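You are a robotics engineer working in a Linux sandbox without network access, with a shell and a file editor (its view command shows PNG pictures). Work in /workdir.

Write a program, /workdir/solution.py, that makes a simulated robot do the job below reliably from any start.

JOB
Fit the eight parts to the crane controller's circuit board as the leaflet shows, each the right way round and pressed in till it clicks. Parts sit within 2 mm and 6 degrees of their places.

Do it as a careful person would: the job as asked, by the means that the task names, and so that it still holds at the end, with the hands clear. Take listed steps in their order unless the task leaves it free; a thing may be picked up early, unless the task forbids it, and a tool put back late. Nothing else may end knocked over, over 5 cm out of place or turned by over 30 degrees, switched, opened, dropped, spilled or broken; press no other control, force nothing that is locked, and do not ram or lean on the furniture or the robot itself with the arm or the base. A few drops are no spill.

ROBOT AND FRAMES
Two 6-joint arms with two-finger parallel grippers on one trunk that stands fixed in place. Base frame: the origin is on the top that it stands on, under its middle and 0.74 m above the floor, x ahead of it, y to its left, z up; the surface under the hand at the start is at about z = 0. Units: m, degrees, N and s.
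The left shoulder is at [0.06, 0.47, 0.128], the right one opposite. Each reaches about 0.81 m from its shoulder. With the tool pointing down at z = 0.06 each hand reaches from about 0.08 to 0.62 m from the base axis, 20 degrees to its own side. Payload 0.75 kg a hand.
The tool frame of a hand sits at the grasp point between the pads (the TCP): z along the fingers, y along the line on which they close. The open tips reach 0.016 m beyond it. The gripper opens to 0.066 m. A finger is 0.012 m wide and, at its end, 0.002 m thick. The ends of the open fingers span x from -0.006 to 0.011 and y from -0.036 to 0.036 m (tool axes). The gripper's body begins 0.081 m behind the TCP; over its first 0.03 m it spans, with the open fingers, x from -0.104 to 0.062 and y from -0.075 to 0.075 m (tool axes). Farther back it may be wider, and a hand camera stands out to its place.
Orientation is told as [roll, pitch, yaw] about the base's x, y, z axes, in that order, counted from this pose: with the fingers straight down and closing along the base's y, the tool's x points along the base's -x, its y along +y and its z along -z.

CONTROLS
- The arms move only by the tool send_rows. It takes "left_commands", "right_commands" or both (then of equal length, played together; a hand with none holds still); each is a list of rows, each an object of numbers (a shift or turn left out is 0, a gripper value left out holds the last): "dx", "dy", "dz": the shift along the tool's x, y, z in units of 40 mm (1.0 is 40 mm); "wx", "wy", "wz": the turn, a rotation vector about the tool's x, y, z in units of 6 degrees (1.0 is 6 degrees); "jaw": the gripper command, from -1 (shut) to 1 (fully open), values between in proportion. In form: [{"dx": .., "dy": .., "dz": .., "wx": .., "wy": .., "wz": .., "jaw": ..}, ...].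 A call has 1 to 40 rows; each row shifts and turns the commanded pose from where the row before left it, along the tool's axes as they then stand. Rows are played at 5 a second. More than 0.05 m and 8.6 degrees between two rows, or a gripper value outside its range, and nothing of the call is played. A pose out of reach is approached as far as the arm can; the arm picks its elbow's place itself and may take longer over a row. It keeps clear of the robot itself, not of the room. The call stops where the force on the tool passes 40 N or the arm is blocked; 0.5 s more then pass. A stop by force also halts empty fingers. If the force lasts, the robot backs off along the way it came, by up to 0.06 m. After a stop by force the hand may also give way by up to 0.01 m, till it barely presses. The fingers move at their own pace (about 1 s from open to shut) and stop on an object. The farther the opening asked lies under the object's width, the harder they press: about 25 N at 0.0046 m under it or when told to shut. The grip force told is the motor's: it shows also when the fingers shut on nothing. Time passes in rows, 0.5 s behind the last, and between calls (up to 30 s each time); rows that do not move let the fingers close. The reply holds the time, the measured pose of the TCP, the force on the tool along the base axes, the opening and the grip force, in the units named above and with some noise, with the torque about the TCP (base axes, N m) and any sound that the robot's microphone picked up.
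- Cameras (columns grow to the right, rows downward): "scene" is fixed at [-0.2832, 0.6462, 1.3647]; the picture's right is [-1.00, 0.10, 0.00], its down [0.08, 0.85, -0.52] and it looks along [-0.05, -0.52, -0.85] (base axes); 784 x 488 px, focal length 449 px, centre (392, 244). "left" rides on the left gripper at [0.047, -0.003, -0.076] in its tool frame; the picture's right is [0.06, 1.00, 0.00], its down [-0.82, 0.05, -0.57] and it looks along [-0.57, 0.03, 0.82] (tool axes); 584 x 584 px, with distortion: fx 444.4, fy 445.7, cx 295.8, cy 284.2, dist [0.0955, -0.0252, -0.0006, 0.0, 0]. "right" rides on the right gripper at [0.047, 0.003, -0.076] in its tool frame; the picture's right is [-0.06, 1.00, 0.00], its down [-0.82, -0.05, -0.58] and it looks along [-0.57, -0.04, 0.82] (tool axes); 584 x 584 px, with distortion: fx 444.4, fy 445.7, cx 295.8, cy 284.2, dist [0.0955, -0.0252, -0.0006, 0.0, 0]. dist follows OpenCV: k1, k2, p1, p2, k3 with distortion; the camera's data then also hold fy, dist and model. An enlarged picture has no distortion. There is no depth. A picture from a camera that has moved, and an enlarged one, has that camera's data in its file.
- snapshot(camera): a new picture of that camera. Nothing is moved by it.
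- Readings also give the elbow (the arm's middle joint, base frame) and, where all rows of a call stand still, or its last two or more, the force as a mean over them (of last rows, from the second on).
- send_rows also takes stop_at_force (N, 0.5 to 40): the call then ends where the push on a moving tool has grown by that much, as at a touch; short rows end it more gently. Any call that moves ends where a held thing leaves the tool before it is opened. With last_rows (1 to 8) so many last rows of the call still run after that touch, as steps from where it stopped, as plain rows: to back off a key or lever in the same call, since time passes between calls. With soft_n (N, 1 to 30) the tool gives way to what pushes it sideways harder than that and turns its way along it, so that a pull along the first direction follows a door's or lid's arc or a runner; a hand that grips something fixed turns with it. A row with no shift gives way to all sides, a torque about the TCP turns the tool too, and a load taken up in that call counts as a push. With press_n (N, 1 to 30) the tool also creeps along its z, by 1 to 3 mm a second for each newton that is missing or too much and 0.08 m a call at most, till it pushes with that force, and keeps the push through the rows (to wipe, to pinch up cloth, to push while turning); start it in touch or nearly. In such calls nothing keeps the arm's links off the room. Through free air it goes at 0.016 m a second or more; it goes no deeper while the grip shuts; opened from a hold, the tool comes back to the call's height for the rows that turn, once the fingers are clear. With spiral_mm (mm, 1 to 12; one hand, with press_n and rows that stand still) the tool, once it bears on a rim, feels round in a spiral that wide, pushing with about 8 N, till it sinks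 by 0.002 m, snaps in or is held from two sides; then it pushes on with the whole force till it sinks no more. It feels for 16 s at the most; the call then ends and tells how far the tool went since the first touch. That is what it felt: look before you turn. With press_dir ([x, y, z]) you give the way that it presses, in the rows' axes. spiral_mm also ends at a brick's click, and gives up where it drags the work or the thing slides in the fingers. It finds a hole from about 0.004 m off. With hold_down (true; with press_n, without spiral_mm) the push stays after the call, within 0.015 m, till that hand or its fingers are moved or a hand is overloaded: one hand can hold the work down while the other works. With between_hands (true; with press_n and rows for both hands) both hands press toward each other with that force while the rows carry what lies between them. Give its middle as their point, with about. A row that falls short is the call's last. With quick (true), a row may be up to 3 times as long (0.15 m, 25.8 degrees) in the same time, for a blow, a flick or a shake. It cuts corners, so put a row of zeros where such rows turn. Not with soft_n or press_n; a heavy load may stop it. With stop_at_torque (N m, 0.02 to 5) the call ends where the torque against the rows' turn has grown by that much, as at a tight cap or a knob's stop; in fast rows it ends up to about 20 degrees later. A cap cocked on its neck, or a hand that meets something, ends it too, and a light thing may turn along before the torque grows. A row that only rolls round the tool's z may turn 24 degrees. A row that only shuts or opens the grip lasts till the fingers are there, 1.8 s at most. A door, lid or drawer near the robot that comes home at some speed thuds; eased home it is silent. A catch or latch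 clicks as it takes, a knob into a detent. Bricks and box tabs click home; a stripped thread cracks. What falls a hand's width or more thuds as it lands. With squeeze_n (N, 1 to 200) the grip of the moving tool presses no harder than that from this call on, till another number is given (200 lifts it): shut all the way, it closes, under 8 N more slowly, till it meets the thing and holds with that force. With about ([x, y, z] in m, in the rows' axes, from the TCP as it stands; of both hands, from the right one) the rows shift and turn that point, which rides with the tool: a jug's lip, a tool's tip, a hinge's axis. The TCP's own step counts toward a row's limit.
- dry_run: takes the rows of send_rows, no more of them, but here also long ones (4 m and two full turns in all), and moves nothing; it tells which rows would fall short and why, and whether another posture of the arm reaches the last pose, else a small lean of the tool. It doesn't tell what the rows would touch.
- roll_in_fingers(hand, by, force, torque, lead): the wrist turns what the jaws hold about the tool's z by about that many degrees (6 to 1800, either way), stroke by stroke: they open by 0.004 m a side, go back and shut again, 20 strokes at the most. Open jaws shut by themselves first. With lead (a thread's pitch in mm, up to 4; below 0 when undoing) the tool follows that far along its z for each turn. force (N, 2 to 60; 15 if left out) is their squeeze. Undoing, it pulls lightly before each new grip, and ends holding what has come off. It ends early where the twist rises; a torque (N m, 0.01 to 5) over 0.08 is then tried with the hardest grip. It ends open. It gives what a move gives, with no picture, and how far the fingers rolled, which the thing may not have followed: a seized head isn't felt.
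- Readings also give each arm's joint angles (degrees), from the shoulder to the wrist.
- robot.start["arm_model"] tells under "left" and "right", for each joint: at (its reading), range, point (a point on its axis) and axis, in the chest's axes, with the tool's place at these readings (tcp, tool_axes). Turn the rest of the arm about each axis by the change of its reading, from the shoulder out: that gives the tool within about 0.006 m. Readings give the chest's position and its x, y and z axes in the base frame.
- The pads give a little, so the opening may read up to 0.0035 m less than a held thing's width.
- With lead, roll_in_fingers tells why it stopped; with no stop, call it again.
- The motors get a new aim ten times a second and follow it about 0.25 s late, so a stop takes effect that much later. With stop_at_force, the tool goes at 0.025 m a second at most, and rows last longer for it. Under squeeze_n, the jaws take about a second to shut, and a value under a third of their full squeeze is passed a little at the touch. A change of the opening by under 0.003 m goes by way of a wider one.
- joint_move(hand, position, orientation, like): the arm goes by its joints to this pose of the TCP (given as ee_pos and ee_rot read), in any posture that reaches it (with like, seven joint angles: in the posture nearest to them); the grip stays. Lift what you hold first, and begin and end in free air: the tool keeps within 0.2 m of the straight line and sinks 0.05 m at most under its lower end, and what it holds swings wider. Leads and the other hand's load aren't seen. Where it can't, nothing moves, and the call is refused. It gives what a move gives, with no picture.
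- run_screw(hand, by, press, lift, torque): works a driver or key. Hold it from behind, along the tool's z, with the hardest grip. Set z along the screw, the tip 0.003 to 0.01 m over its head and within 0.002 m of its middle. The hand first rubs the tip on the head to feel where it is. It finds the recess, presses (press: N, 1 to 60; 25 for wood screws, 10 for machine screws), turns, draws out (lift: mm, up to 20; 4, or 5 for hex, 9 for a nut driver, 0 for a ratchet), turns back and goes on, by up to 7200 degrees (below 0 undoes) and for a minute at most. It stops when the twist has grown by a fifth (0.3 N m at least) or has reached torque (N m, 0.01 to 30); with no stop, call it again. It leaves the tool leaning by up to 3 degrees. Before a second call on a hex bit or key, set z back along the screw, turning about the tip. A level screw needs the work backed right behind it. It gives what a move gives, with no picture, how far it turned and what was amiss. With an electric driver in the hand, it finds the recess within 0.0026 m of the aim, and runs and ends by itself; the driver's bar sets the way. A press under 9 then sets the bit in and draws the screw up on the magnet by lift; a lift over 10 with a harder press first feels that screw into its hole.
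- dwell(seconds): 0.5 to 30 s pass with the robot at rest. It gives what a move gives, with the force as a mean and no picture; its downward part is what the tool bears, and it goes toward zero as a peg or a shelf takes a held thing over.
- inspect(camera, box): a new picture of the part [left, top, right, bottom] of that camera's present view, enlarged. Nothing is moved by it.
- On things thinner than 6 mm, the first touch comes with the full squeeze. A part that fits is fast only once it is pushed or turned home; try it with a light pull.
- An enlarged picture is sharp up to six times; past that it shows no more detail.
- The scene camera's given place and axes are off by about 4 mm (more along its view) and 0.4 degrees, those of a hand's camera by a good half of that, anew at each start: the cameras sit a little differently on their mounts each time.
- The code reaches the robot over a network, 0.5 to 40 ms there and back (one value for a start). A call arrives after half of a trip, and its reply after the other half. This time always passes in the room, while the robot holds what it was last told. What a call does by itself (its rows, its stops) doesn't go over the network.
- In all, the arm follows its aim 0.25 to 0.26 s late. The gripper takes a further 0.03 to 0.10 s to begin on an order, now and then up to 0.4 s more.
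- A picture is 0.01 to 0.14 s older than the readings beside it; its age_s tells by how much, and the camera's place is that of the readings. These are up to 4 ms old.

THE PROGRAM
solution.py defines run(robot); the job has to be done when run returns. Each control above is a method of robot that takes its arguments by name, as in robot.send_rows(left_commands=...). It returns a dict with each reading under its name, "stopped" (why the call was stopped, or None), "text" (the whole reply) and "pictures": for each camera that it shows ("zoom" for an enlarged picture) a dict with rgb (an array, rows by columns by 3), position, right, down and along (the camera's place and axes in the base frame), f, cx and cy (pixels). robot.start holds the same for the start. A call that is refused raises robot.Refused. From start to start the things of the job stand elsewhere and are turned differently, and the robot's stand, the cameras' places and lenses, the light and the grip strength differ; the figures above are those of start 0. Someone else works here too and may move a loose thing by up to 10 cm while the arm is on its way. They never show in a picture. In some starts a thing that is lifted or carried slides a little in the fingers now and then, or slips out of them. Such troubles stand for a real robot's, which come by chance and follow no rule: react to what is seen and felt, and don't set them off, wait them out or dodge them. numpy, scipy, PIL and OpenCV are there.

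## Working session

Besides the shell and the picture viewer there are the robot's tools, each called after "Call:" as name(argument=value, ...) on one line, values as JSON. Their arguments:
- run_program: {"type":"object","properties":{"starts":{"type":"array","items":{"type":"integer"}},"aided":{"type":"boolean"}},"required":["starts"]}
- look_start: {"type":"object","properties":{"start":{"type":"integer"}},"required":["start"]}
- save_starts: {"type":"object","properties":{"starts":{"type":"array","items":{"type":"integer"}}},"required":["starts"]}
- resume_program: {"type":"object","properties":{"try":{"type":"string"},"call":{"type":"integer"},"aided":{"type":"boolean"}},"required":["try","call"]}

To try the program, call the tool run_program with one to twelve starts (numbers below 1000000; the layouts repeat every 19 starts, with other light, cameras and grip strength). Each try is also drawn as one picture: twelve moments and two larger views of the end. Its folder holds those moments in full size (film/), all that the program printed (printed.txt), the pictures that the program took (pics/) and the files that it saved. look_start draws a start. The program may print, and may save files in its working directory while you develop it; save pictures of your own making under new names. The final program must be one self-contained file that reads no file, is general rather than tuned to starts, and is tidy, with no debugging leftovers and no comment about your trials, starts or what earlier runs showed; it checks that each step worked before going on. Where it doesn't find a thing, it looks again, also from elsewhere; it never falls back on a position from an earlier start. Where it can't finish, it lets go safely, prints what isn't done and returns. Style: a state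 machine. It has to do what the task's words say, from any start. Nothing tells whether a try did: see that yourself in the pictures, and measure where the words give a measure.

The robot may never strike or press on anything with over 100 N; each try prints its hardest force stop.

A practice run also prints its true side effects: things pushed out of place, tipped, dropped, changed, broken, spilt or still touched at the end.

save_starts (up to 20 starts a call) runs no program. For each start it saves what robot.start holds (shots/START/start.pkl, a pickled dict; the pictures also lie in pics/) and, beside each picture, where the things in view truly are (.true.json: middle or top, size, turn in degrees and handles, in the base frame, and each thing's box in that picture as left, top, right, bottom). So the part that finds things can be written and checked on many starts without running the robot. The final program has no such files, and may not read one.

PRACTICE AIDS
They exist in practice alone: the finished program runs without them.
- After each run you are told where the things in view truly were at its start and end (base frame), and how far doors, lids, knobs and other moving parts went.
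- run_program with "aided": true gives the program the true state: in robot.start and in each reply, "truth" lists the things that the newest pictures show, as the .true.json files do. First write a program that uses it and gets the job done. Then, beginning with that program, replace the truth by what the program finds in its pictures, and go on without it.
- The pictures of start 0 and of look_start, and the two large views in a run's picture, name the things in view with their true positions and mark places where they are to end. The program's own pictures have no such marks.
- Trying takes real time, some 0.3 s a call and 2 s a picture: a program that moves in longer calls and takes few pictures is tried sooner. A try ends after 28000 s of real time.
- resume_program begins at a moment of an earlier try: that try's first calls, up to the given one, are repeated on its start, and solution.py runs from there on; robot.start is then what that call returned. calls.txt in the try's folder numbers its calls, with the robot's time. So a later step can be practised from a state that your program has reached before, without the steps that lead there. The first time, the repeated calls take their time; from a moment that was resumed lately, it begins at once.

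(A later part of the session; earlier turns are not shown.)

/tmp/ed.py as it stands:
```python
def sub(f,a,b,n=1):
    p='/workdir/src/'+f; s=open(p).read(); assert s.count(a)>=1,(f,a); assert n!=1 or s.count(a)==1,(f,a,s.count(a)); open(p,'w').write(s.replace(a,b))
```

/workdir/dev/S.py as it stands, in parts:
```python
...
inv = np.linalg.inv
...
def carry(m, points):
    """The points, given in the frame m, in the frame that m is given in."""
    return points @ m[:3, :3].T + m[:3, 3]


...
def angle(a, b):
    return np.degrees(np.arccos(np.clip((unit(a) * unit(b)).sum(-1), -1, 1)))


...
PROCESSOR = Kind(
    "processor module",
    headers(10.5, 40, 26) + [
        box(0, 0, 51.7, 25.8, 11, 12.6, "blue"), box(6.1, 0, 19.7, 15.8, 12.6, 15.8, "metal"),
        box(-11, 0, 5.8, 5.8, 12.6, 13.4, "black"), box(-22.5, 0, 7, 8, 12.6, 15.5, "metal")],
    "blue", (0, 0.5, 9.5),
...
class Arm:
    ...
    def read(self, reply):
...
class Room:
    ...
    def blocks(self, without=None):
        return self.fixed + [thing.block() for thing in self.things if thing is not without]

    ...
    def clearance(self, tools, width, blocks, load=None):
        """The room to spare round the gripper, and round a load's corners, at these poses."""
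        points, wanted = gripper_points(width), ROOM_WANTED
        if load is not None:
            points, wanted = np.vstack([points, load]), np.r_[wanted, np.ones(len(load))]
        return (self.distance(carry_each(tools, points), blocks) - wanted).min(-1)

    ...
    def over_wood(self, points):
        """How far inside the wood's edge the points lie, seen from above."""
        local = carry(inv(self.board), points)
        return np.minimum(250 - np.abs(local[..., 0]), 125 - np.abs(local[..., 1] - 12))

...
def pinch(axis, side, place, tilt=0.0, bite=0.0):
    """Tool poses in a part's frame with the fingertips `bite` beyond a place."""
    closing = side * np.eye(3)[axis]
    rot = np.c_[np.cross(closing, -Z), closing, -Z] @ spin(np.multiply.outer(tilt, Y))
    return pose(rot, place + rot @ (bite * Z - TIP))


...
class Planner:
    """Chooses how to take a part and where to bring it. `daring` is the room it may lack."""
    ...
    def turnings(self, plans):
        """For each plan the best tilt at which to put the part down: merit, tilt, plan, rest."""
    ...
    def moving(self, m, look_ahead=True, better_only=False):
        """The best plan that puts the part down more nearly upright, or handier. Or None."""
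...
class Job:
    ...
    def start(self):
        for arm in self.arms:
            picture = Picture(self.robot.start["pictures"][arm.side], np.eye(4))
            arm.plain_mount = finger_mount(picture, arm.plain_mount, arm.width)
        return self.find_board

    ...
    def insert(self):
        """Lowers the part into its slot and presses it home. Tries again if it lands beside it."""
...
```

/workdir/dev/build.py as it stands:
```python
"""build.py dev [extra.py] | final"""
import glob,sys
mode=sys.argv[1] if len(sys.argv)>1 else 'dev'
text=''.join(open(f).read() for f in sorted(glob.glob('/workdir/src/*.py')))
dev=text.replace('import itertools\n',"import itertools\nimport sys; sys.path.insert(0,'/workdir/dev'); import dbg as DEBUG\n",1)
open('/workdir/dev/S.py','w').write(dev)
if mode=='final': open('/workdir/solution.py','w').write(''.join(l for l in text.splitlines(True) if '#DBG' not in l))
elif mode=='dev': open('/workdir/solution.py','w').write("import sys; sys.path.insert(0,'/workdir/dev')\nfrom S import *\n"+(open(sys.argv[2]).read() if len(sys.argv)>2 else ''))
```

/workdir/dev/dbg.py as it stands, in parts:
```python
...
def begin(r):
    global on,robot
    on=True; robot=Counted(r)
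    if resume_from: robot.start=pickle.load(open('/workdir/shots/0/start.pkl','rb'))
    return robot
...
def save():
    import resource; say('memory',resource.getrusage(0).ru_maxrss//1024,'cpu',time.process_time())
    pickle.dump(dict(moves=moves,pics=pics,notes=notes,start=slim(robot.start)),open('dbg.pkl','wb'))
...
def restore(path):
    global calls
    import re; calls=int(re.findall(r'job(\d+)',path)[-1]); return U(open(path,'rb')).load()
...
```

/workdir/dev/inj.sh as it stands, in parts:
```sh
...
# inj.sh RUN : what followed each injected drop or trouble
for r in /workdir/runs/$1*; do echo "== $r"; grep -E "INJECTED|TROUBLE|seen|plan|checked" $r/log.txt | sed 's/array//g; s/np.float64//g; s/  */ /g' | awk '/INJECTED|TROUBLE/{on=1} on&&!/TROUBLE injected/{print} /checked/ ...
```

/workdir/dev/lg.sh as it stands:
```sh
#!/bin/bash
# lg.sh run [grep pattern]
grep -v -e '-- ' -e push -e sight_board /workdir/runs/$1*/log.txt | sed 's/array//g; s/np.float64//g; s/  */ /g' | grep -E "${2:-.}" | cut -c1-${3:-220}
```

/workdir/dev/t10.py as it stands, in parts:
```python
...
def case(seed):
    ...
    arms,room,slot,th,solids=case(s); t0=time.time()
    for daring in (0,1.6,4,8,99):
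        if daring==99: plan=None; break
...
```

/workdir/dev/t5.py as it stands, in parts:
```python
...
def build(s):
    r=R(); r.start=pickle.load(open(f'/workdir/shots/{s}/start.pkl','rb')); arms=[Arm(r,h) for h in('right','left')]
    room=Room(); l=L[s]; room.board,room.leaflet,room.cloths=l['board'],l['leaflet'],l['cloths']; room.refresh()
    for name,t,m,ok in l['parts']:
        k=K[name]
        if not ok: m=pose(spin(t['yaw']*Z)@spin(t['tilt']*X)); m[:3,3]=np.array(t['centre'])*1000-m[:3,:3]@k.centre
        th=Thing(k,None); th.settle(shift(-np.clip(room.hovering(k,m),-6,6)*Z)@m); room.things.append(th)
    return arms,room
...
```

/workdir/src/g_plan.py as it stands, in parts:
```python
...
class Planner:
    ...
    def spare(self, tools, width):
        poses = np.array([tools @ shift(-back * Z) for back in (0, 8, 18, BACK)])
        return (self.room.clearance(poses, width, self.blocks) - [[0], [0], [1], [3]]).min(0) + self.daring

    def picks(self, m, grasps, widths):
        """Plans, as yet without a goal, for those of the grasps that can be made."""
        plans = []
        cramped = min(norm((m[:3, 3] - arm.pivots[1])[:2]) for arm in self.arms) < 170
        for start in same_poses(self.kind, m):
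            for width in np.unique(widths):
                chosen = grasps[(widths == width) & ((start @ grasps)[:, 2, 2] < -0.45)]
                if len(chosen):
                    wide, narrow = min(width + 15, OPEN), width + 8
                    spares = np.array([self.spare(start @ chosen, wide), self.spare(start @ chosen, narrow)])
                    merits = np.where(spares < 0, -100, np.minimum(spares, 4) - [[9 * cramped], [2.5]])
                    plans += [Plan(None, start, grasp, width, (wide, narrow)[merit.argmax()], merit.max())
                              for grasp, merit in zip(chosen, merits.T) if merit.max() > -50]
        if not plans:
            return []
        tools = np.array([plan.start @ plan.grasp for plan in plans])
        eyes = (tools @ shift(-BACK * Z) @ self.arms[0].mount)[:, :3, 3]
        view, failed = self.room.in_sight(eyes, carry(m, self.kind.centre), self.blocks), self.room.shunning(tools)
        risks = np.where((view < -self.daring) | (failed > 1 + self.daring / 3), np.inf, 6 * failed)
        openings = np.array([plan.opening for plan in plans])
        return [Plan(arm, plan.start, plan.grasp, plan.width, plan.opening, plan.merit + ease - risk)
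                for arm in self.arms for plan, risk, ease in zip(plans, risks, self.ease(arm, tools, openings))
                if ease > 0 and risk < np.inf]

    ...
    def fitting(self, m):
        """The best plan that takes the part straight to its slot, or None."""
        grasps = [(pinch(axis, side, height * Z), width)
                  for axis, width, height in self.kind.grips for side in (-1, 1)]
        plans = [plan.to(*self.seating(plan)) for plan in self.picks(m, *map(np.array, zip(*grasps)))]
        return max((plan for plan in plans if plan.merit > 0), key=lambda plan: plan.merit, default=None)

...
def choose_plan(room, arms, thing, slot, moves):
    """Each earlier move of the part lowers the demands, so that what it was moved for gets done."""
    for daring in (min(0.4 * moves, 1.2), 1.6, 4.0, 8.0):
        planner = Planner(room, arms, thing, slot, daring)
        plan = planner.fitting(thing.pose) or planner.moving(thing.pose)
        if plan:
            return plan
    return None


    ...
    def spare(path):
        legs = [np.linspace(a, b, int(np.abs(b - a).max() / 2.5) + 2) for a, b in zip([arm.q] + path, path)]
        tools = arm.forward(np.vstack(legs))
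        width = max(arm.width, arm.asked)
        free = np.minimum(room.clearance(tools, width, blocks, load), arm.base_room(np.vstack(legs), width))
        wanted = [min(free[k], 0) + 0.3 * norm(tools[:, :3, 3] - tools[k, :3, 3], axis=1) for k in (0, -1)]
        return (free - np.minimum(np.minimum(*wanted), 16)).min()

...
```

```bash
cd /workdir; mkdir -p /tmp/cur && cp src/*.py /tmp/cur/ && cp /tmp/src_033/*.py src/ && dev/tt.sh > /tmp/tt_old.txt; cp /tmp/cur/*.py src/; cat > /tmp/e4.py <<'EOF'
exec(open('/tmp/ed.py').read())
sub('g_plan.py','''                    wide, narrow = min(width + 15, OPEN), width + 8
                    spares = np.array([self.spare(start @ chosen, wide), self.spare(start @ chosen, narrow)])
                    merits = np.where(spares < 0, -100, np.minimum(spares, 4) - [[9 * cramped], [2.5]])
''','''                    wide, narrow = min(width + 15, OPEN), width + (8 if self.daring < 2 else 5)
                    spares = np.array([self.spare(start @ chosen, wide), self.spare(start @ chosen, narrow)])
                    merits = np.interp(spares - self.daring, [-8, 0, 4], [-24, 0, 4]) - [[9 * cramped], [2.5]]
                    merits[spares < 0] = -100
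''')
sub('g_plan.py','if plan.merit > 0), key','if plan.merit > -40), key')
sub('g_plan.py','1.2), 1.6, 4.0, 8.0):','1.2), 1.6, 2.5, 4.0, 8.0):')
EOF
python /tmp/e4.py; dev/tt.sh > /tmp/tt_new.txt; diff <(sed 's/ [0-9]*s$//' /tmp/tt_old.txt) <(sed 's/ [0-9]*s$//' /tmp/tt_new.txt); cat /tmp/tt_new.txt
```

```text
2c2
< 1 pro179:[20s]l0(29>65~84)L car0:l0(0>0~0)R spe89:r0(14>42~32)R
---
> 1 pro179:[19s]r89(30>53~6)r0(22>53~13)R car0:l0(0>0~0)R spe89:r0(14>42~32)R
12c12
< 11 car0:l0(0>0~0)R spe179:r90(30>53~9)r0(37>48~4)R
---
> 11 car0:l0(0>0~0)R spe179:r90(30>53~9)r0(30>53~5)R
0 dis0:r0(10>11~1)L mot0:l0(0>0~0)R mot179:l108(22>48~0)l0(48>53~5)L rel90:r0(37>53~1)R spe179:r90(22>53~15)l0(52>29~7)R 8s
1 pro179:[19s]r89(30>53~6)r0(22>53~13)R car0:l0(0>0~0)R spe89:r0(14>42~32)R 23s
2 dis179:l123(0>53~2)l0(41>53~28)L mot0:l0(0>0~0)R mot0:l0(0>0~0)R 8s
3 dis5:l0(2>5~1)L mot0:l0(0>0~0)R mot109:r108(18>18~0)l0(56>42~10)R 5s
4 pro0:l0(0>0~0)L dis0:r0(20>17~1)L 3s
5 dis0:l0(0>0~0)L 2s
6 mot0:l0(0>0~0)R rel90:r90(14>11~2)r0(60>29~0)R 4s
7 dis179:l123(0>53~2)l0(26>59~37)L mot109:l108(33>29~3)r0(41>53~13)R mot109:l108(10>11~0)r0(56>42~10)R rel0:r0(30>29~0)R ter0:r0(7>5~1)R 12s
8 dis179:l123(0>53~2)l0(56>42~25)L mot0:l0(10>11~1)L rel90:l90(6>5~1)r0(45>42~2)R 7s
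9 pro0:r0(7>5~1)R dis101:r0(56>36~8)L car89:r0(29>53~5)R 5s
10 dis179:l123(15>42~0)l0(33>53~35)L mot0:l0(0>0~0)R 4s
11 car0:l0(0>0~0)R spe179:r90(30>53~9)r0(30>53~5)R 5s
12 mot0:l0(0>0~0)R mot179:l108(37>29~3)r0(41>53~13)R rel0:r0(19>17~1)R 7s
13 mot0:l0(0>0~0)R 3s
14 pro89:l0(29>53~5)L dis135:l100(1>36~1)l0(47>42~10)L mot109:l0(34>53~20)L 5s
15 pro0:l0(7>5~1)L mot109:l0(41>53~13)R car0:r0(30>29~0)R 4s
16 mot109:l108(3>0~3)l0(48>53~5)L 3s
17 pro40:l0(2>35~1)L mot0:l0(0>0~0)R mot179:l108(22>48~0)l0(33>53~20)L 6s
18 pro40:r0(2>36~1)R mot109:l108(3>0~3)l0(48>42~17)L car0:l0(0>0~0)R 4s
```

```bash
cd /workdir; sed -i 's/(0,1.6,4,8,99)/(0,1.6,2.5,4,8,99)/' dev/t10.py; python dev/build.py lib; (timeout 500 python dev/t10.py 0 60 > /tmp/b0.txt 2>&1 & timeout 500 python dev/t10.py 60 120 > /tmp/b1.txt 2>&1; wait); cat /tmp/b0.txt /tmp/b1.txt > /tmp/b.txt; grep -o 'daring [0-9.]*' /tmp/b.txt | sort | uniq -c; grep -v -e 'daring 0 ' -e 'daring 1.6' /tmp/b.txt
```

```text
     94 daring 0
      9 daring 1.6
      5 daring 2.5
      9 daring 4
      3 daring 8
5 cartr [54.  2.  6.] tilt 88 daring 2.5 true gap -0.3 view 10.0 slant 1 open 5 fits 0 1s
9 speed [58. 51. 10.] tilt 90 daring 4 true gap -1.9 view 10.0 slant 7 open 15 fits 0 1s
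15 termi [-85.  41.   8.] tilt 89 daring 2.5 true gap -0.4 view 10.0 slant 37 open 5 fits 0 1s
33 relay [-28. -51.   9.] tilt 89 daring 4 true gap -0.6 view 10.0 slant 7 open 5 fits 0 2s
35 motor [-88.  -5.  11.] tilt 108 daring 2.5 true gap 0.1 view 2.2 slant 48 open 5 fits 0 1s
50 cartr [59.  5.  8.] tilt 88 daring 4 true gap -2.2 view 10.0 slant 1 open 5 fits 0 1s
72 cartr [-33.   8.   8.] tilt 88 daring 4 true gap -1.1 view 10.0 slant 6 open 5 fits 0 2s
73 relay [-82.  38.  17.] tilt 89 daring 4 true gap -1.9 view 10.0 slant 44 open 5 fits 0 1s
77 cartr [-22.  31.   8.] tilt 88 daring 4 true gap -0.7 view 10.0 slant 28 open 5 fits 0 1s
79 speed [62.  3. 10.] tilt 90 daring 4 true gap -2.0 view 10.0 slant 14 open 15 fits 0 1s
83 motor [ 29. -51.  11.] tilt 108 daring 8 true gap 1.4 view 10.0 slant 3 open 15 fits 0 11s
98 speed [ 7. -1. 10.] tilt 90 daring 2.5 true gap -0.2 view 10.0 slant 14 open 5 fits 0 2s
100 cartr [14. 11.  8.] tilt 89 daring 8 true gap -0.7 view 10.0 slant 14 open 5 fits 0 2s
101 speed [-25.  30.  10.] tilt 90 daring 8 true gap -2.5 view 10.0 slant 0 open 5 fits 0 1s
115 termi [18.  5.  8.] tilt 89 daring 4 true gap -0.7 view 10.0 slant 22 open 5 fits 0 1s
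117 speed [-10.   3.  10.] tilt 90 daring 4 true gap -0.3 view 10.0 slant 14 open 5 fits 0 1s
118 speed [-23. -52.  10.] tilt 89 daring 2.5 true gap 0.2 view 10.0 slant 7 open 5 fits 0 1s
```

```bash
cd /workdir; cat > /tmp/q1.py <<'EOF'
import sys; sys.path.insert(0,'/workdir/dev')
from t10 import *
def why(arms,room,slot,th):
    print(slot.kind.name,th.point.round(),carry(inv(room.board),th.point).round(),'wood',room.over_wood(th.point).round(1))
    for d in (0,1.6,2.5,4,8):
        t0=time.time(); pl=Planner(room,arms,th,slot,d); kind=slot.kind; m=th.pose
        tilts = np.arange(-180, 180, 7.5)
        grasps = [(grasp, width) for axis, width, across, height in kind.holds for side in (-1, 1) for grasp in pinch(axis, side, across * np.eye(3)[1 - axis] + height * Z, tilts, 3.0)]
        picks=pl.picks(m,*map(np.array,zip(*grasps))); opts=pl.turnings(picks)
        print(' daring',d,len(picks),len(opts),[(round(o[0]),o[1],o[2].arm.side[0],int(o[2].width),int(o[2].opening),round(angle(o[3][2],Z))) for o in opts[:8]])
        p=pl.moving(m); print('   ->',p and (p.arm.side,p.opening-p.width,round(angle(p.resting[:3,2],Z)),room.clearance(p.start@p.grasp,p.opening,room.blocks(th)).round(1)),'%.0fs'%(time.time()-t0))
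arms,room=build(1); slot=room.slots[0]; why(arms,room,slot,[t for t in room.things if t.kind is PROCESSOR][0])
arms,room,slot,th,_=case(83); why(arms,room,slot,th)
EOF
timeout 500 python /tmp/q1.py; for r in runs/*_start20 runs/*_start39 runs/*_start1; do [ -f $r/log.txt ] && { echo $r; grep -E "plan proc|seen \[\('proce" $r/log.txt | sed 's/array//g; s/np.float64//g; s/  */ /g'| cut -c1-200; }; done
```

```text
processor module [357.  -1.   8.] [-36. 172. -17.] wood -34.5
 daring 0 33 33 [(-51, np.float64(0.0), 'r', 26, 41, 180), (-51, np.float64(-6.0), 'l', 26, 41, 180), (-52, np.float64(0.0), 'l', 26, 41, 180), (-52, np.float64(0.0), 'r', 26, 41, 180), (-52, np.float64(0.0), 'r', 26, 41, 180), (-52, np.float64(-6.0), 'l', 26, 41, 180), (-53, np.float64(0.0), 'l', 26, 41, 180), (-53, np.float64(-12.0), 'l', 26, 41, 180)]
   -> None 7s
 daring 1.6 75 75 [(-51, np.float64(0.0), 'r', 26, 41, 180), (-51, np.float64(-6.0), 'l', 26, 41, 180), (-52, np.float64(0.0), 'l', 26, 41, 180), (-52, np.float64(0.0), 'r', 26, 41, 180), (-52, np.float64(0.0), 'r', 26, 41, 180), (-52, np.float64(-6.0), 'l', 26, 41, 180), (-53, np.float64(0.0), 'l', 26, 41, 180), (-53, np.float64(-6.0), 'r', 26, 41, 180)]
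   -> None 9s
 daring 2.5 105 105 [(-36, np.float64(-54.0), 'r', 52, 66, 90), (-37, np.float64(-54.0), 'r', 52, 66, 90), (-37, np.float64(-54.0), 'l', 52, 66, 90), (-37, np.float64(-54.0), 'l', 52, 66, 90), (-42, np.float64(48.0), 'r', 52, 57, 90), (-42, np.float64(48.0), 'l', 52, 57, 90), (-51, np.float64(0.0), 'r', 26, 41, 180), (-51, np.float64(-6.0), 'l', 26, 41, 180)]
   -> ('right', np.float64(14.0), 90, np.float64(-2.1)) 3s
 daring 4 113 113 [(-21, np.float64(-66.0), 'l', 26, 41, 0), (-23, np.float64(-60.0), 'l', 26, 41, 0), (-24, np.float64(-66.0), 'l', 26, 31, 0), (-36, np.float64(-54.0), 'r', 52, 66, 90), (-36, np.float64(-54.0), 'r', 52, 66, 90), (-37, np.float64(-54.0), 'l', 52, 66, 90), (-37, np.float64(-54.0), 'l', 52, 66, 90), (-38, np.float64(42.0), 'r', 52, 66, 90)]
   -> ('left', np.int64(15), 0, np.float64(0.3)) 2s
 daring 8 123 123 [(-21, np.float64(-66.0), 'l', 26, 41, 0), (-23, np.float64(-60.0), 'l', 26, 41, 0), (-24, np.float64(-66.0), 'l', 26, 31, 0), (-35, np.float64(-60.0), 'r', 52, 66, 90), (-36, np.float64(-60.0), 'l', 52, 66, 90), (-36, np.float64(-54.0), 'r', 52, 66, 90), (-37, np.float64(-54.0), 'l', 52, 66, 90), (-37, np.float64(-66.0), 'r', 52, 66, 90)]
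   -> ('left', np.int64(15), 0, np.float64(0.3)) 2s
motor driver [229. -63.  35.] [ 29. -51.  11.] wood 61.5
 daring 0 22 22 [(-23, np.float64(0.0), 'r', 22, 37, 109), (-23, np.float64(-6.0), 'r', 22, 37, 109), (-23, np.float64(0.0), 'l', 22, 37, 109), (-24, np.float64(0.0), 'l', 22, 37, 109), (-25, np.float64(-12.0), 'r', 22, 30, 109), (-25, np.float64(-12.0), 'l', 22, 30, 109), (-26, np.float64(12.0), 'r', 22, 30, 109), (-26, np.float64(12.0), 'l', 22, 30, 109)]
   -> None 2s
 daring 1.6 25 25 [(-23, np.float64(0.0), 'r', 22, 37, 109), (-23, np.float64(-6.0), 'r', 22, 37, 109), (-23, np.float64(0.0), 'l', 22, 37, 109), (-24, np.float64(0.0), 'l', 22, 37, 109), (-25, np.float64(12.0), 'r', 22, 37, 109), (-25, np.float64(12.0), 'l', 22, 37, 109), (-25, np.float64(-12.0), 'l', 22, 37, 109), (-25, np.float64(-12.0), 'r', 22, 37, 109)]
   -> None 2s
 daring 2.5 25 25 [(-23, np.float64(0.0), 'r', 22, 37, 109), (-23, np.float64(-6.0), 'r', 22, 37, 109), (-23, np.float64(0.0), 'l', 22, 37, 109), (-24, np.float64(0.0), 'l', 22, 37, 109), (-24, np.float64(-12.0), 'r', 22, 27, 109), (-25, np.float64(12.0), 'r', 22, 37, 109), (-25, np.float64(12.0), 'l', 22, 37, 109), (-25, np.float64(-12.0), 'l', 22, 37, 109)]
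   -> None 2s
 daring 4 25 25 [(-23, np.float64(0.0), 'r', 22, 37, 109), (-23, np.float64(-6.0), 'r', 22, 37, 109), (-23, np.float64(0.0), 'l', 22, 37, 109), (-24, np.float64(0.0), 'l', 22, 37, 109), (-24, np.float64(-12.0), 'r', 22, 27, 109), (-25, np.float64(12.0), 'r', 22, 37, 109), (-25, np.float64(12.0), 'l', 22, 37, 109), (-25, np.float64(-12.0), 'l', 22, 37, 109)]
   -> None 2s
 daring 8 25 25 [(-23, np.float64(0.0), 'r', 22, 37, 109), (-23, np.float64(-6.0), 'r', 22, 37, 109), (-23, np.float64(0.0), 'l', 22, 37, 109), (-24, np.float64(0.0), 'l', 22, 37, 109), (-24, np.float64(-12.0), 'r', 22, 27, 109), (-25, np.float64(12.0), 'r', 22, 37, 109), (-25, np.float64(12.0), 'l', 22, 37, 109), (-25, np.float64(-12.0), 'l', 22, 37, 109)]
   -> ('right', np.int64(15), 109, np.float64(0.4)) 2s
runs/013_start20
runs/027_start20
[63 120s] seen [('proces', 420, 164, 0.69)] (([360., -1., 7.]), -68, 179, 'low -1.2') TRUE ('proces', ([360., 0., 8.]), -68.0, 180)
[80 160s] plan processor module left down at [243. 144. 39.] rest 0 width 26 41 slant 30 66 roll 84
[102 216s] seen [('proces', 399, 255, 0.7)] (([262., 164., 20.]), -142, 0, 'low 12.4') TRUE ('proces', ([263., 166., 22.]), -142.0, 0)
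[102 216s] plan processor module left fits width 26 41 slant 0 0 
[126 249s] seen [('proces', 542, 339, 0.75)] (([214., 140., 20.]), 90, 0, 'low 12.4') TRUE ('proces', ([214., 141., 22.]), 91.0, 0)
[126 249s] plan processor module left fits width 26 41 slant 0 0 
runs/017_start1
[63 133s] seen [('proces', 403, 150, 0.67)] (([358., -1., 7.]), -68, 180, 'low -0.7') TRUE ('proces', ([360., 0., 8.]), -68.0, 180)
[80 180s] plan processor module left down at [236. 144. 39.] rest 0 width 26 41 slant 30 66 roll 84
[100 248s] seen [('proces', 428, 287, 0.74)] (([256., 167., 21.]), -136, 0, 'low 12.8') TRUE ('proces', ([257., 169., 22.]), -136.0, 0)
[100 248s] plan processor module left fits width 26 41 slant 0 0 
runs/024_start1
[63 136s] seen [('proces', 402, 147, 0.67)] (([357., -1., 7.]), -68, 180, 'low -0.7') TRUE ('proces', ([360., 0., 8.]), -68.0, 180)
[80 181s] plan processor module left down at [236. 144. 39.] rest 0 width 26 41 slant 30 66 roll 84
[102 246s] seen [('proces', 411, 244, 0.73)] (([260., 164., 21.]), -134, 0, 'low 12.9') TRUE ('proces', ([262., 166., 22.]), -134.0, 0)
[102 246s] plan processor module left fits width 26 41 slant 0 0 
```

```bash
cd /workdir; python - <<'EOF'
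exec(open('/tmp/ed.py').read())
sub('g_plan.py','1.2), 1.6, 2.5, 4.0, 8.0):','1.2), 1.6, 4.0, 8.0):')
EOF
sed -i 's/(0,1.6,2.5,4,8,99)/(0,1.6,4,8,99)/' dev/t10.py; dev/tt.sh > /tmp/tt_new.txt; diff <(sed 's/ [0-9]*s$//' /tmp/tt_old.txt) <(sed 's/ [0-9]*s$//' /tmp/tt_new.txt)
cat > dev/x_res.py <<'EOF'

def _resume(job, state):
    job = DEBUG.restore(DEBUG.resume_from); return job, getattr(job, STATE)
DEBUG.resume = _resume
_run = run
def run(robot):
    try:
        _run(DEBUG.begin(robot))
    finally:
        DEBUG.save()
EOF
cat > dev/res.sh <<'EOF'
#!/bin/bash
# res.sh RUN CALL STATE
cd /workdir; (cat dev/x_res.py; echo "DEBUG.resume_from='/workdir/runs/$1/job$2.pkl'; STATE='$3'") > /tmp/x.py; python dev/build.py dev /tmp/x.py
EOF
chmod +x dev/res.sh; dev/res.sh 039_start31 637 recover; sed -i 's/job = DEBUG.restore(DEBUG.resume_from); return/job = DEBUG.restore(DEBUG.resume_from); job.room.refresh(); return/' dev/x_res.py; dev/res.sh 039_start31 637 recover; sed -n '636,639p' runs/039_start31/calls.txt | cut -c1-160
```

```text
2c2
< 1 pro179:[20s]l0(29>65~84)L car0:l0(0>0~0)R spe89:r0(14>42~32)R
---
> 1 pro179:[22s]l0(29>65~84)L car0:l0(0>0~0)R spe89:r0(14>42~32)R
12c12
< 11 car0:l0(0>0~0)R spe179:r90(30>53~9)r0(37>48~4)R
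---
> 11 car0:l0(0>0~0)R spe179:r90(30>53~9)r0(30>53~5)R
636 1021.9 s send_rows
637 1023.0 s send_rows
638 1024.2 s send_rows
639 1030.0 s send_rows
```

Call:
resume_program(try="039_start31", call=637, aided=true)

```text
start 31: the program ran to its end; ended at 1473 s after 219 calls; force stops 1, the hardest at 43 N; side effects: none; picture: runs/040_start31/film.png
truly, at the start (base frame, m): processor module middle [0.319, -0.104, 0.022], turned 16.0 degrees; motor driver middle [0.233, 0.134, 0.026], turned -66.0 degrees; motor driver middle [0.359, 0.119, 0.012], turned -128.0 degrees; terminal plug middle [0.291, -0.171, 0.025], turned 14.0 degrees; cartridge fuse middle [0.249, 0.05, 0.025], turned 64.0 degrees; speed knob middle [0.276, -0.208, 0.021], turned -86.0 degrees; circuit leaflet middle [0.463, -0.066, 0.133], turned -91.0 degrees; controller circuit board middle [0.188, -0.085, 0.028], turned -90.0 degrees; circuit kit board middle [0.2, -0.085, 0.009], turned -90.0 degrees; teal club t-shirt middle [0.301, 0.331, 0.038], its own corners (two of the hem, then the upper outer ends) [[0.219, 0.344, 0.002], [0.311, 0.358, 0.002], [0.32, 0.231, 0.001], [0.245, 0.407, 0.002]], the middle of its top edge [0.391, 0.272, 0.001], 16% lying open; teal club t-shirt middle [0.304, -0.556, 0.035], its own corners (two of the hem, then the upper outer ends) [[0.331, -0.6, 0.001], [0.293, -0.56, 0.001], [0.329, -0.446, 0.001], [0.338, -0.527, 0.001]], the middle of its top edge [0.323, -0.533, 0.066], 16% lying open
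truly, at the end (base frame, m): processor module middle [0.162, -0.03, 0.033], turned -90.0 degrees; display module middle [0.216, -0.03, 0.035], turned -90.0 degrees; motor driver middle [0.216, -0.084, 0.037], turned -90.0 degrees; motor driver middle [0.162, -0.084, 0.037], turned -90.0 degrees; relay middle [0.216, -0.121, 0.039], turned -90.0 degrees; terminal plug middle [0.215, -0.156, 0.037], turned -92.0 degrees; cartridge fuse middle [0.163, -0.157, 0.036], turned -90.0 degrees; speed knob middle [0.197, -0.139, 0.035], turned -118.0 degrees; teal club t-shirt middle [0.303, 0.333, 0.036], its own corners (two of the hem, then the upper outer ends) [[0.219, 0.344, 0.002], [0.311, 0.358, 0.001], [0.32, 0.231, 0.001], [0.245, 0.407, 0.002]], the middle of its top edge [0.391, 0.272, 0.001], 17% lying open; teal club t-shirt middle [0.304, -0.556, 0.035], its own corners (two of the hem, then the upper outer ends) [[0.331, -0.6, 0.001], [0.293, -0.56, 0.001], [0.329, -0.446, 0.001], [0.338, -0.527, 0.001]], the middle of its top edge [0.323, -0.533, 0.066], 16% lying open; controller circuit board middle [0.188, -0.084, 0.028], turned -90.0 degrees; circuit kit board middle [0.2, -0.085, 0.009], turned -90.0 degrees
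Setback: the speed knob is not where it was
Setback: the fingers don't get round the speed knob
Setback: the fingers don't get round the speed knob
Setback: the speed knob is not where it was
Setback: the fingers don't get round the speed knob
Setback: the right arm stopped in row 4 (right hand): the force on the tool passed its limit at 43 N (the readings are from after the stop)
Setback: the speed knob is not where it was
Setback: the speed knob is not where it was
Setback: the fingers don't get round the speed knob
Setback: the fingers don't get round the speed knob
Setback: the speed knob is not where it was
Not fitted: speed knob
```

```bash
cd /workdir; dev/lg.sh 040_start31 | grep -v candid | cut -c1-170 | head -70; grep -E "^\[[0-9]+ [0-9]+s\] (right|left) " runs/039_start31/log.txt | cut -c1-200
```

```text
[648 1042s] seen [('speed ', 118, 59, 0.53)] (([ 193., -142., 35.]), 61, 90, 'low 25.6') TRUE ('speed ', ([ 197., -140., 35.]), -118.0, 90)
[648 1042s] plan speed knob right down at [298. -87. 14.] rest 0 width 20 25 slant 60 30 roll 0
[650 1052s] relocated 0.10 -110.52 [-0.02 -0.06 0.01 -0.47 -6.86 0.62]
[650 1052s] TROUBLE the speed knob is not where it was 
[655 1059s] seen [('speed ', 114, 88, 0.51)] (([ 193., -142., 35.]), 64, 91, 'low 25.1') TRUE ('speed ', ([ 197., -140., 35.]), -118.0, 90)
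[655 1059s] plan speed knob right down at [297. -87. 15.] rest 0 width 20 25 slant 46 42 roll 2
[657 1068s] relocated 0.52 84.52 [ 0.13 -0.22 0.05 0.35 0.66 0.71]
[658 1070s] reach [ 4.7 -0.15 -14.9 ] [ 5.9 -9.4 26.1]
[658 1070s] TROUBLE the fingers don't get round the speed knob 
[663 1079s] seen [('speed ', 192, 105, 0.68)] (([ 192., -139., 35.]), -120, 89, 'low 25.1') TRUE ('speed ', ([ 196., -139., 35.]), -118.0, 90)
[663 1079s] plan speed knob right down at [ 140. -260. 17.] rest 0 width 20 25 slant 14 60 roll 14
[665 1085s] relocated 0.71 119.91 [ 0.46 0.56 -0.3 0.48 -0.64 1.73]
[667 1088s] reach [ 1.2 1.91 -18.43] [ 1.7 -11.1 35.5]
[667 1088s] TROUBLE the fingers don't get round the speed knob 
[672 1096s] seen [('speed ', 191, 109, 0.68)] (([ 192., -139., 35.]), -119, 89, 'low 25.4') TRUE ('speed ', ([ 196., -139., 35.]), -118.0, 90)
[672 1096s] plan speed knob right down at [ 184. -261. 17.] rest 0 width 20 25 slant 29 42 roll 17
[674 1107s] relocated 0.39 19.05 [ 0.62 1.12 0.12 0.96 -1.11 0.4 ]
[674 1107s] TROUBLE the speed knob is not where it was 
[679 1114s] seen [('speed ', 109, 57, 0.55)] (([ 193., -141., 35.]), -119, 90, 'low 25.1') TRUE ('speed ', ([ 196., -139., 35.]), -118.0, 90)
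[689 1132s] seen [('speed ', 113, 57, 0.54)] (([ 192., -141., 35.]), -119, 90, 'low 25.4') TRUE ('speed ', ([ 196., -139., 35.]), -118.0, 90)
[689 1132s] plan speed knob right down at [ 140. -260. 17.] rest 0 width 20 25 slant 15 60 roll 14
[691 1141s] relocated 0.72 117.29 [ 0.25 -0.14 -0.24 0.4 1.45 1.62]
[692 1142s] reach [ 1.93 2.46 -18.54] [ 0.8 -10.8 34.9]
[692 1142s] TROUBLE the fingers don't get round the speed knob 
[697 1151s] seen [('speed ', 195, 111, 0.69)] (([ 192., -139., 35.]), -120, 89, 'low 25.4') TRUE ('speed ', ([ 196., -139., 35.]), -118.0, 90)
[697 1151s] plan speed knob right down at [ 181. -262. 21.] rest 0 width 20 25 slant 16 60 roll 44
[699 1157s] relocated 0.81 278.36 [-0.04 -0.17 -0.26 0.1 0.03 0.75]
[701 1160s] reach [ 4.67 1.07 -7.25] [-4. 0.9 9.1]
[703 1163s] TROUBLE the right arm stopped in row 4 (right hand): the force on the tool passed its limit at 43 N (the readings are from after the stop) 
[708 1168s] seen [('speed ', 205, 100, 0.71)] (([ 193., -141., 36.]), -119, 90, 'low 26.0') TRUE ('speed ', ([ 197., -139., 35.]), -118.0, 90)
[708 1168s] plan speed knob right down at [298. -87. 14.] rest 0 width 20 25 slant 60 30 roll 0
[710 1178s] relocated 0.11 -106.98 [ 0.07 -0.03 0.5 1.27 -0.06 -0.57]
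[710 1178s] TROUBLE the speed knob is not where it was 
[715 1185s] seen [('speed ', 95, 85, 0.47)] (([ 194., -140., 35.]), 60, 91, 'low 25.0') TRUE ('speed ', ([ 197., -139., 35.]), -118.0, 90)
[725 1204s] seen [('speed ', 108, 56, 0.51)] (([ 194., -141., 35.]), 62, 90, 'low 25.3') TRUE ('speed ', ([ 197., -139., 35.]), -118.0, 90)
[745 1241s] seen [('speed ', -145, 2, 0.13)] (([ 160., -325., 11.]), 89, 90, 'low 1.4') TRUE ('cartri', ([ 163., -157., 36.]), -90.0, 1)
[750 1251s] route [-6.6, -11.2, -12.7, -14.9, 2.0]
[766 1285s] seen [('speed ', -114, 3, 0.11)] (([348., 383., 6.]), 4, 22, 'low -4.8') TRUE ('proces', ([162., -30., 33.]), -90.0, 0)
[771 1298s] seen [('speed ', -145, 43, 0.02)] (([ 468., -310., 15.]), -58, 50, 'low 3.0') TRUE ('termin', ([ 216., -156., 37.]), -92.0, 8)
[791 1333s] seen [('speed ', 176, 78, 0.66)] (([ 193., -139., 35.]), 62, 89, 'low 25.3') TRUE ('speed ', ([ 197., -139., 35.]), -118.0, 90)
[791 1333s] plan speed knob right down at [ 184. -261. 17.] rest 0 width 20 25 slant 29 42 roll 17
[793 1344s] relocated 0.39 17.85 [ 0.52 0.71 -0.04 1.15 -1.49 0.67]
[793 1344s] TROUBLE the speed knob is not where it was 
[798 1351s] seen [('speed ', 113, 61, 0.54)] (([ 193., -141., 35.]), 62, 90, 'low 25.3') TRUE ('speed ', ([ 197., -139., 35.]), -118.0, 90)
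[798 1351s] plan speed knob right down at [297. -87. 15.] rest 0 width 20 25 slant 45 42 roll 2
[800 1360s] relocated 0.53 80.14 [ 0.22 0.12 -0.13 0.82 1.21 0.94]
[801 1362s] reach [ 4.75 -0.25 -14.46] [ 6.2 -10.8 27.7]
[801 1362s] TROUBLE the fingers don't get round the speed knob 
[806 1371s] seen [('speed ', 197, 110, 0.68)] (([ 193., -139., 35.]), -119, 89, 'low 25.4') TRUE ('speed ', ([ 197., -139., 35.]), -118.0, 90)
[806 1371s] plan speed knob right down at [ 182. -259. 21.] rest 0 width 20 35 slant 1 48 roll 41
[808 1381s] relocated 0.66 208.74 [ 0.44 1. -0.34 0.98 -1.19 1.22]
[811 1385s] reach [ -0.63 -3.77 -18.85] [-4.3 -8.6 37.5]
[811 1385s] TROUBLE the fingers don't get round the speed knob 
[816 1392s] seen [('speed ', 110, 61, 0.54)] (([ 194., -141., 35.]), -119, 90, 'low 25.4') TRUE ('speed ', ([ 197., -139., 35.]), -118.0, 90)
[816 1392s] plan speed knob right down at [298. -87. 14.] rest 0 width 20 25 slant 60 30 roll 0
[818 1402s] relocated 0.13 -105.14 [ 0.11 0.03 1.28 1.39 -0.38 0.12]
[818 1402s] TROUBLE the speed knob is not where it was 
[823 1409s] seen [('speed ', 93, 90, 0.47)] (([ 194., -140., 35.]), -122, 91, 'low 24.9') TRUE ('speed ', ([ 197., -139., 35.]), -118.0, 90)
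[856 1473s] memory 394 cpu 103.78
[15 27s] right 7 [ 0.03 -0.34 -0.1   1.2   1.71  1.3   0.33  0.54  0.    0.    0.   -0.91  0.09  0.16 -0.03] [0.79 0.81 0.83] [179.85 -82.68  24.6 ]
[28 51s] left 6 [ 0.31 -0.12 -0.47  0.93 -0.29  0.9  -0.12  0.51 -0.01 -0.06  1.5   0.08  0.06 -0.13 -0.09] [0.82 0.75 0.72] [184.85 -85.88  24.6 ]
```

```bash
cd /workdir; rm -rf runs/039*/pics runs/040*/pics; python dev/build.py dev dev/x_run.py; cat > dev/sumry.sh <<'EOF'
#!/bin/bash
# sumry.sh RUNPREFIX : troubles with their context
for r in /workdir/runs/$1*; do echo "== $r $(grep -c 'plan ' $r/log.txt) plans, $(grep -c -- '-- press' $r/log.txt) presses, $(grep -c dipped $r/log.txt) dips"; grep -v -e '-- ' -e push -e sight_board $r/log.txt | sed 's/array//g; s/np.float64//g; s/  */ /g' | grep -B${2:-3} -A${3:-2} -E "TROUBLE|short" | cut -c1-170; done
EOF
chmod +x dev/sumry.sh
```

```text
(no output)
```

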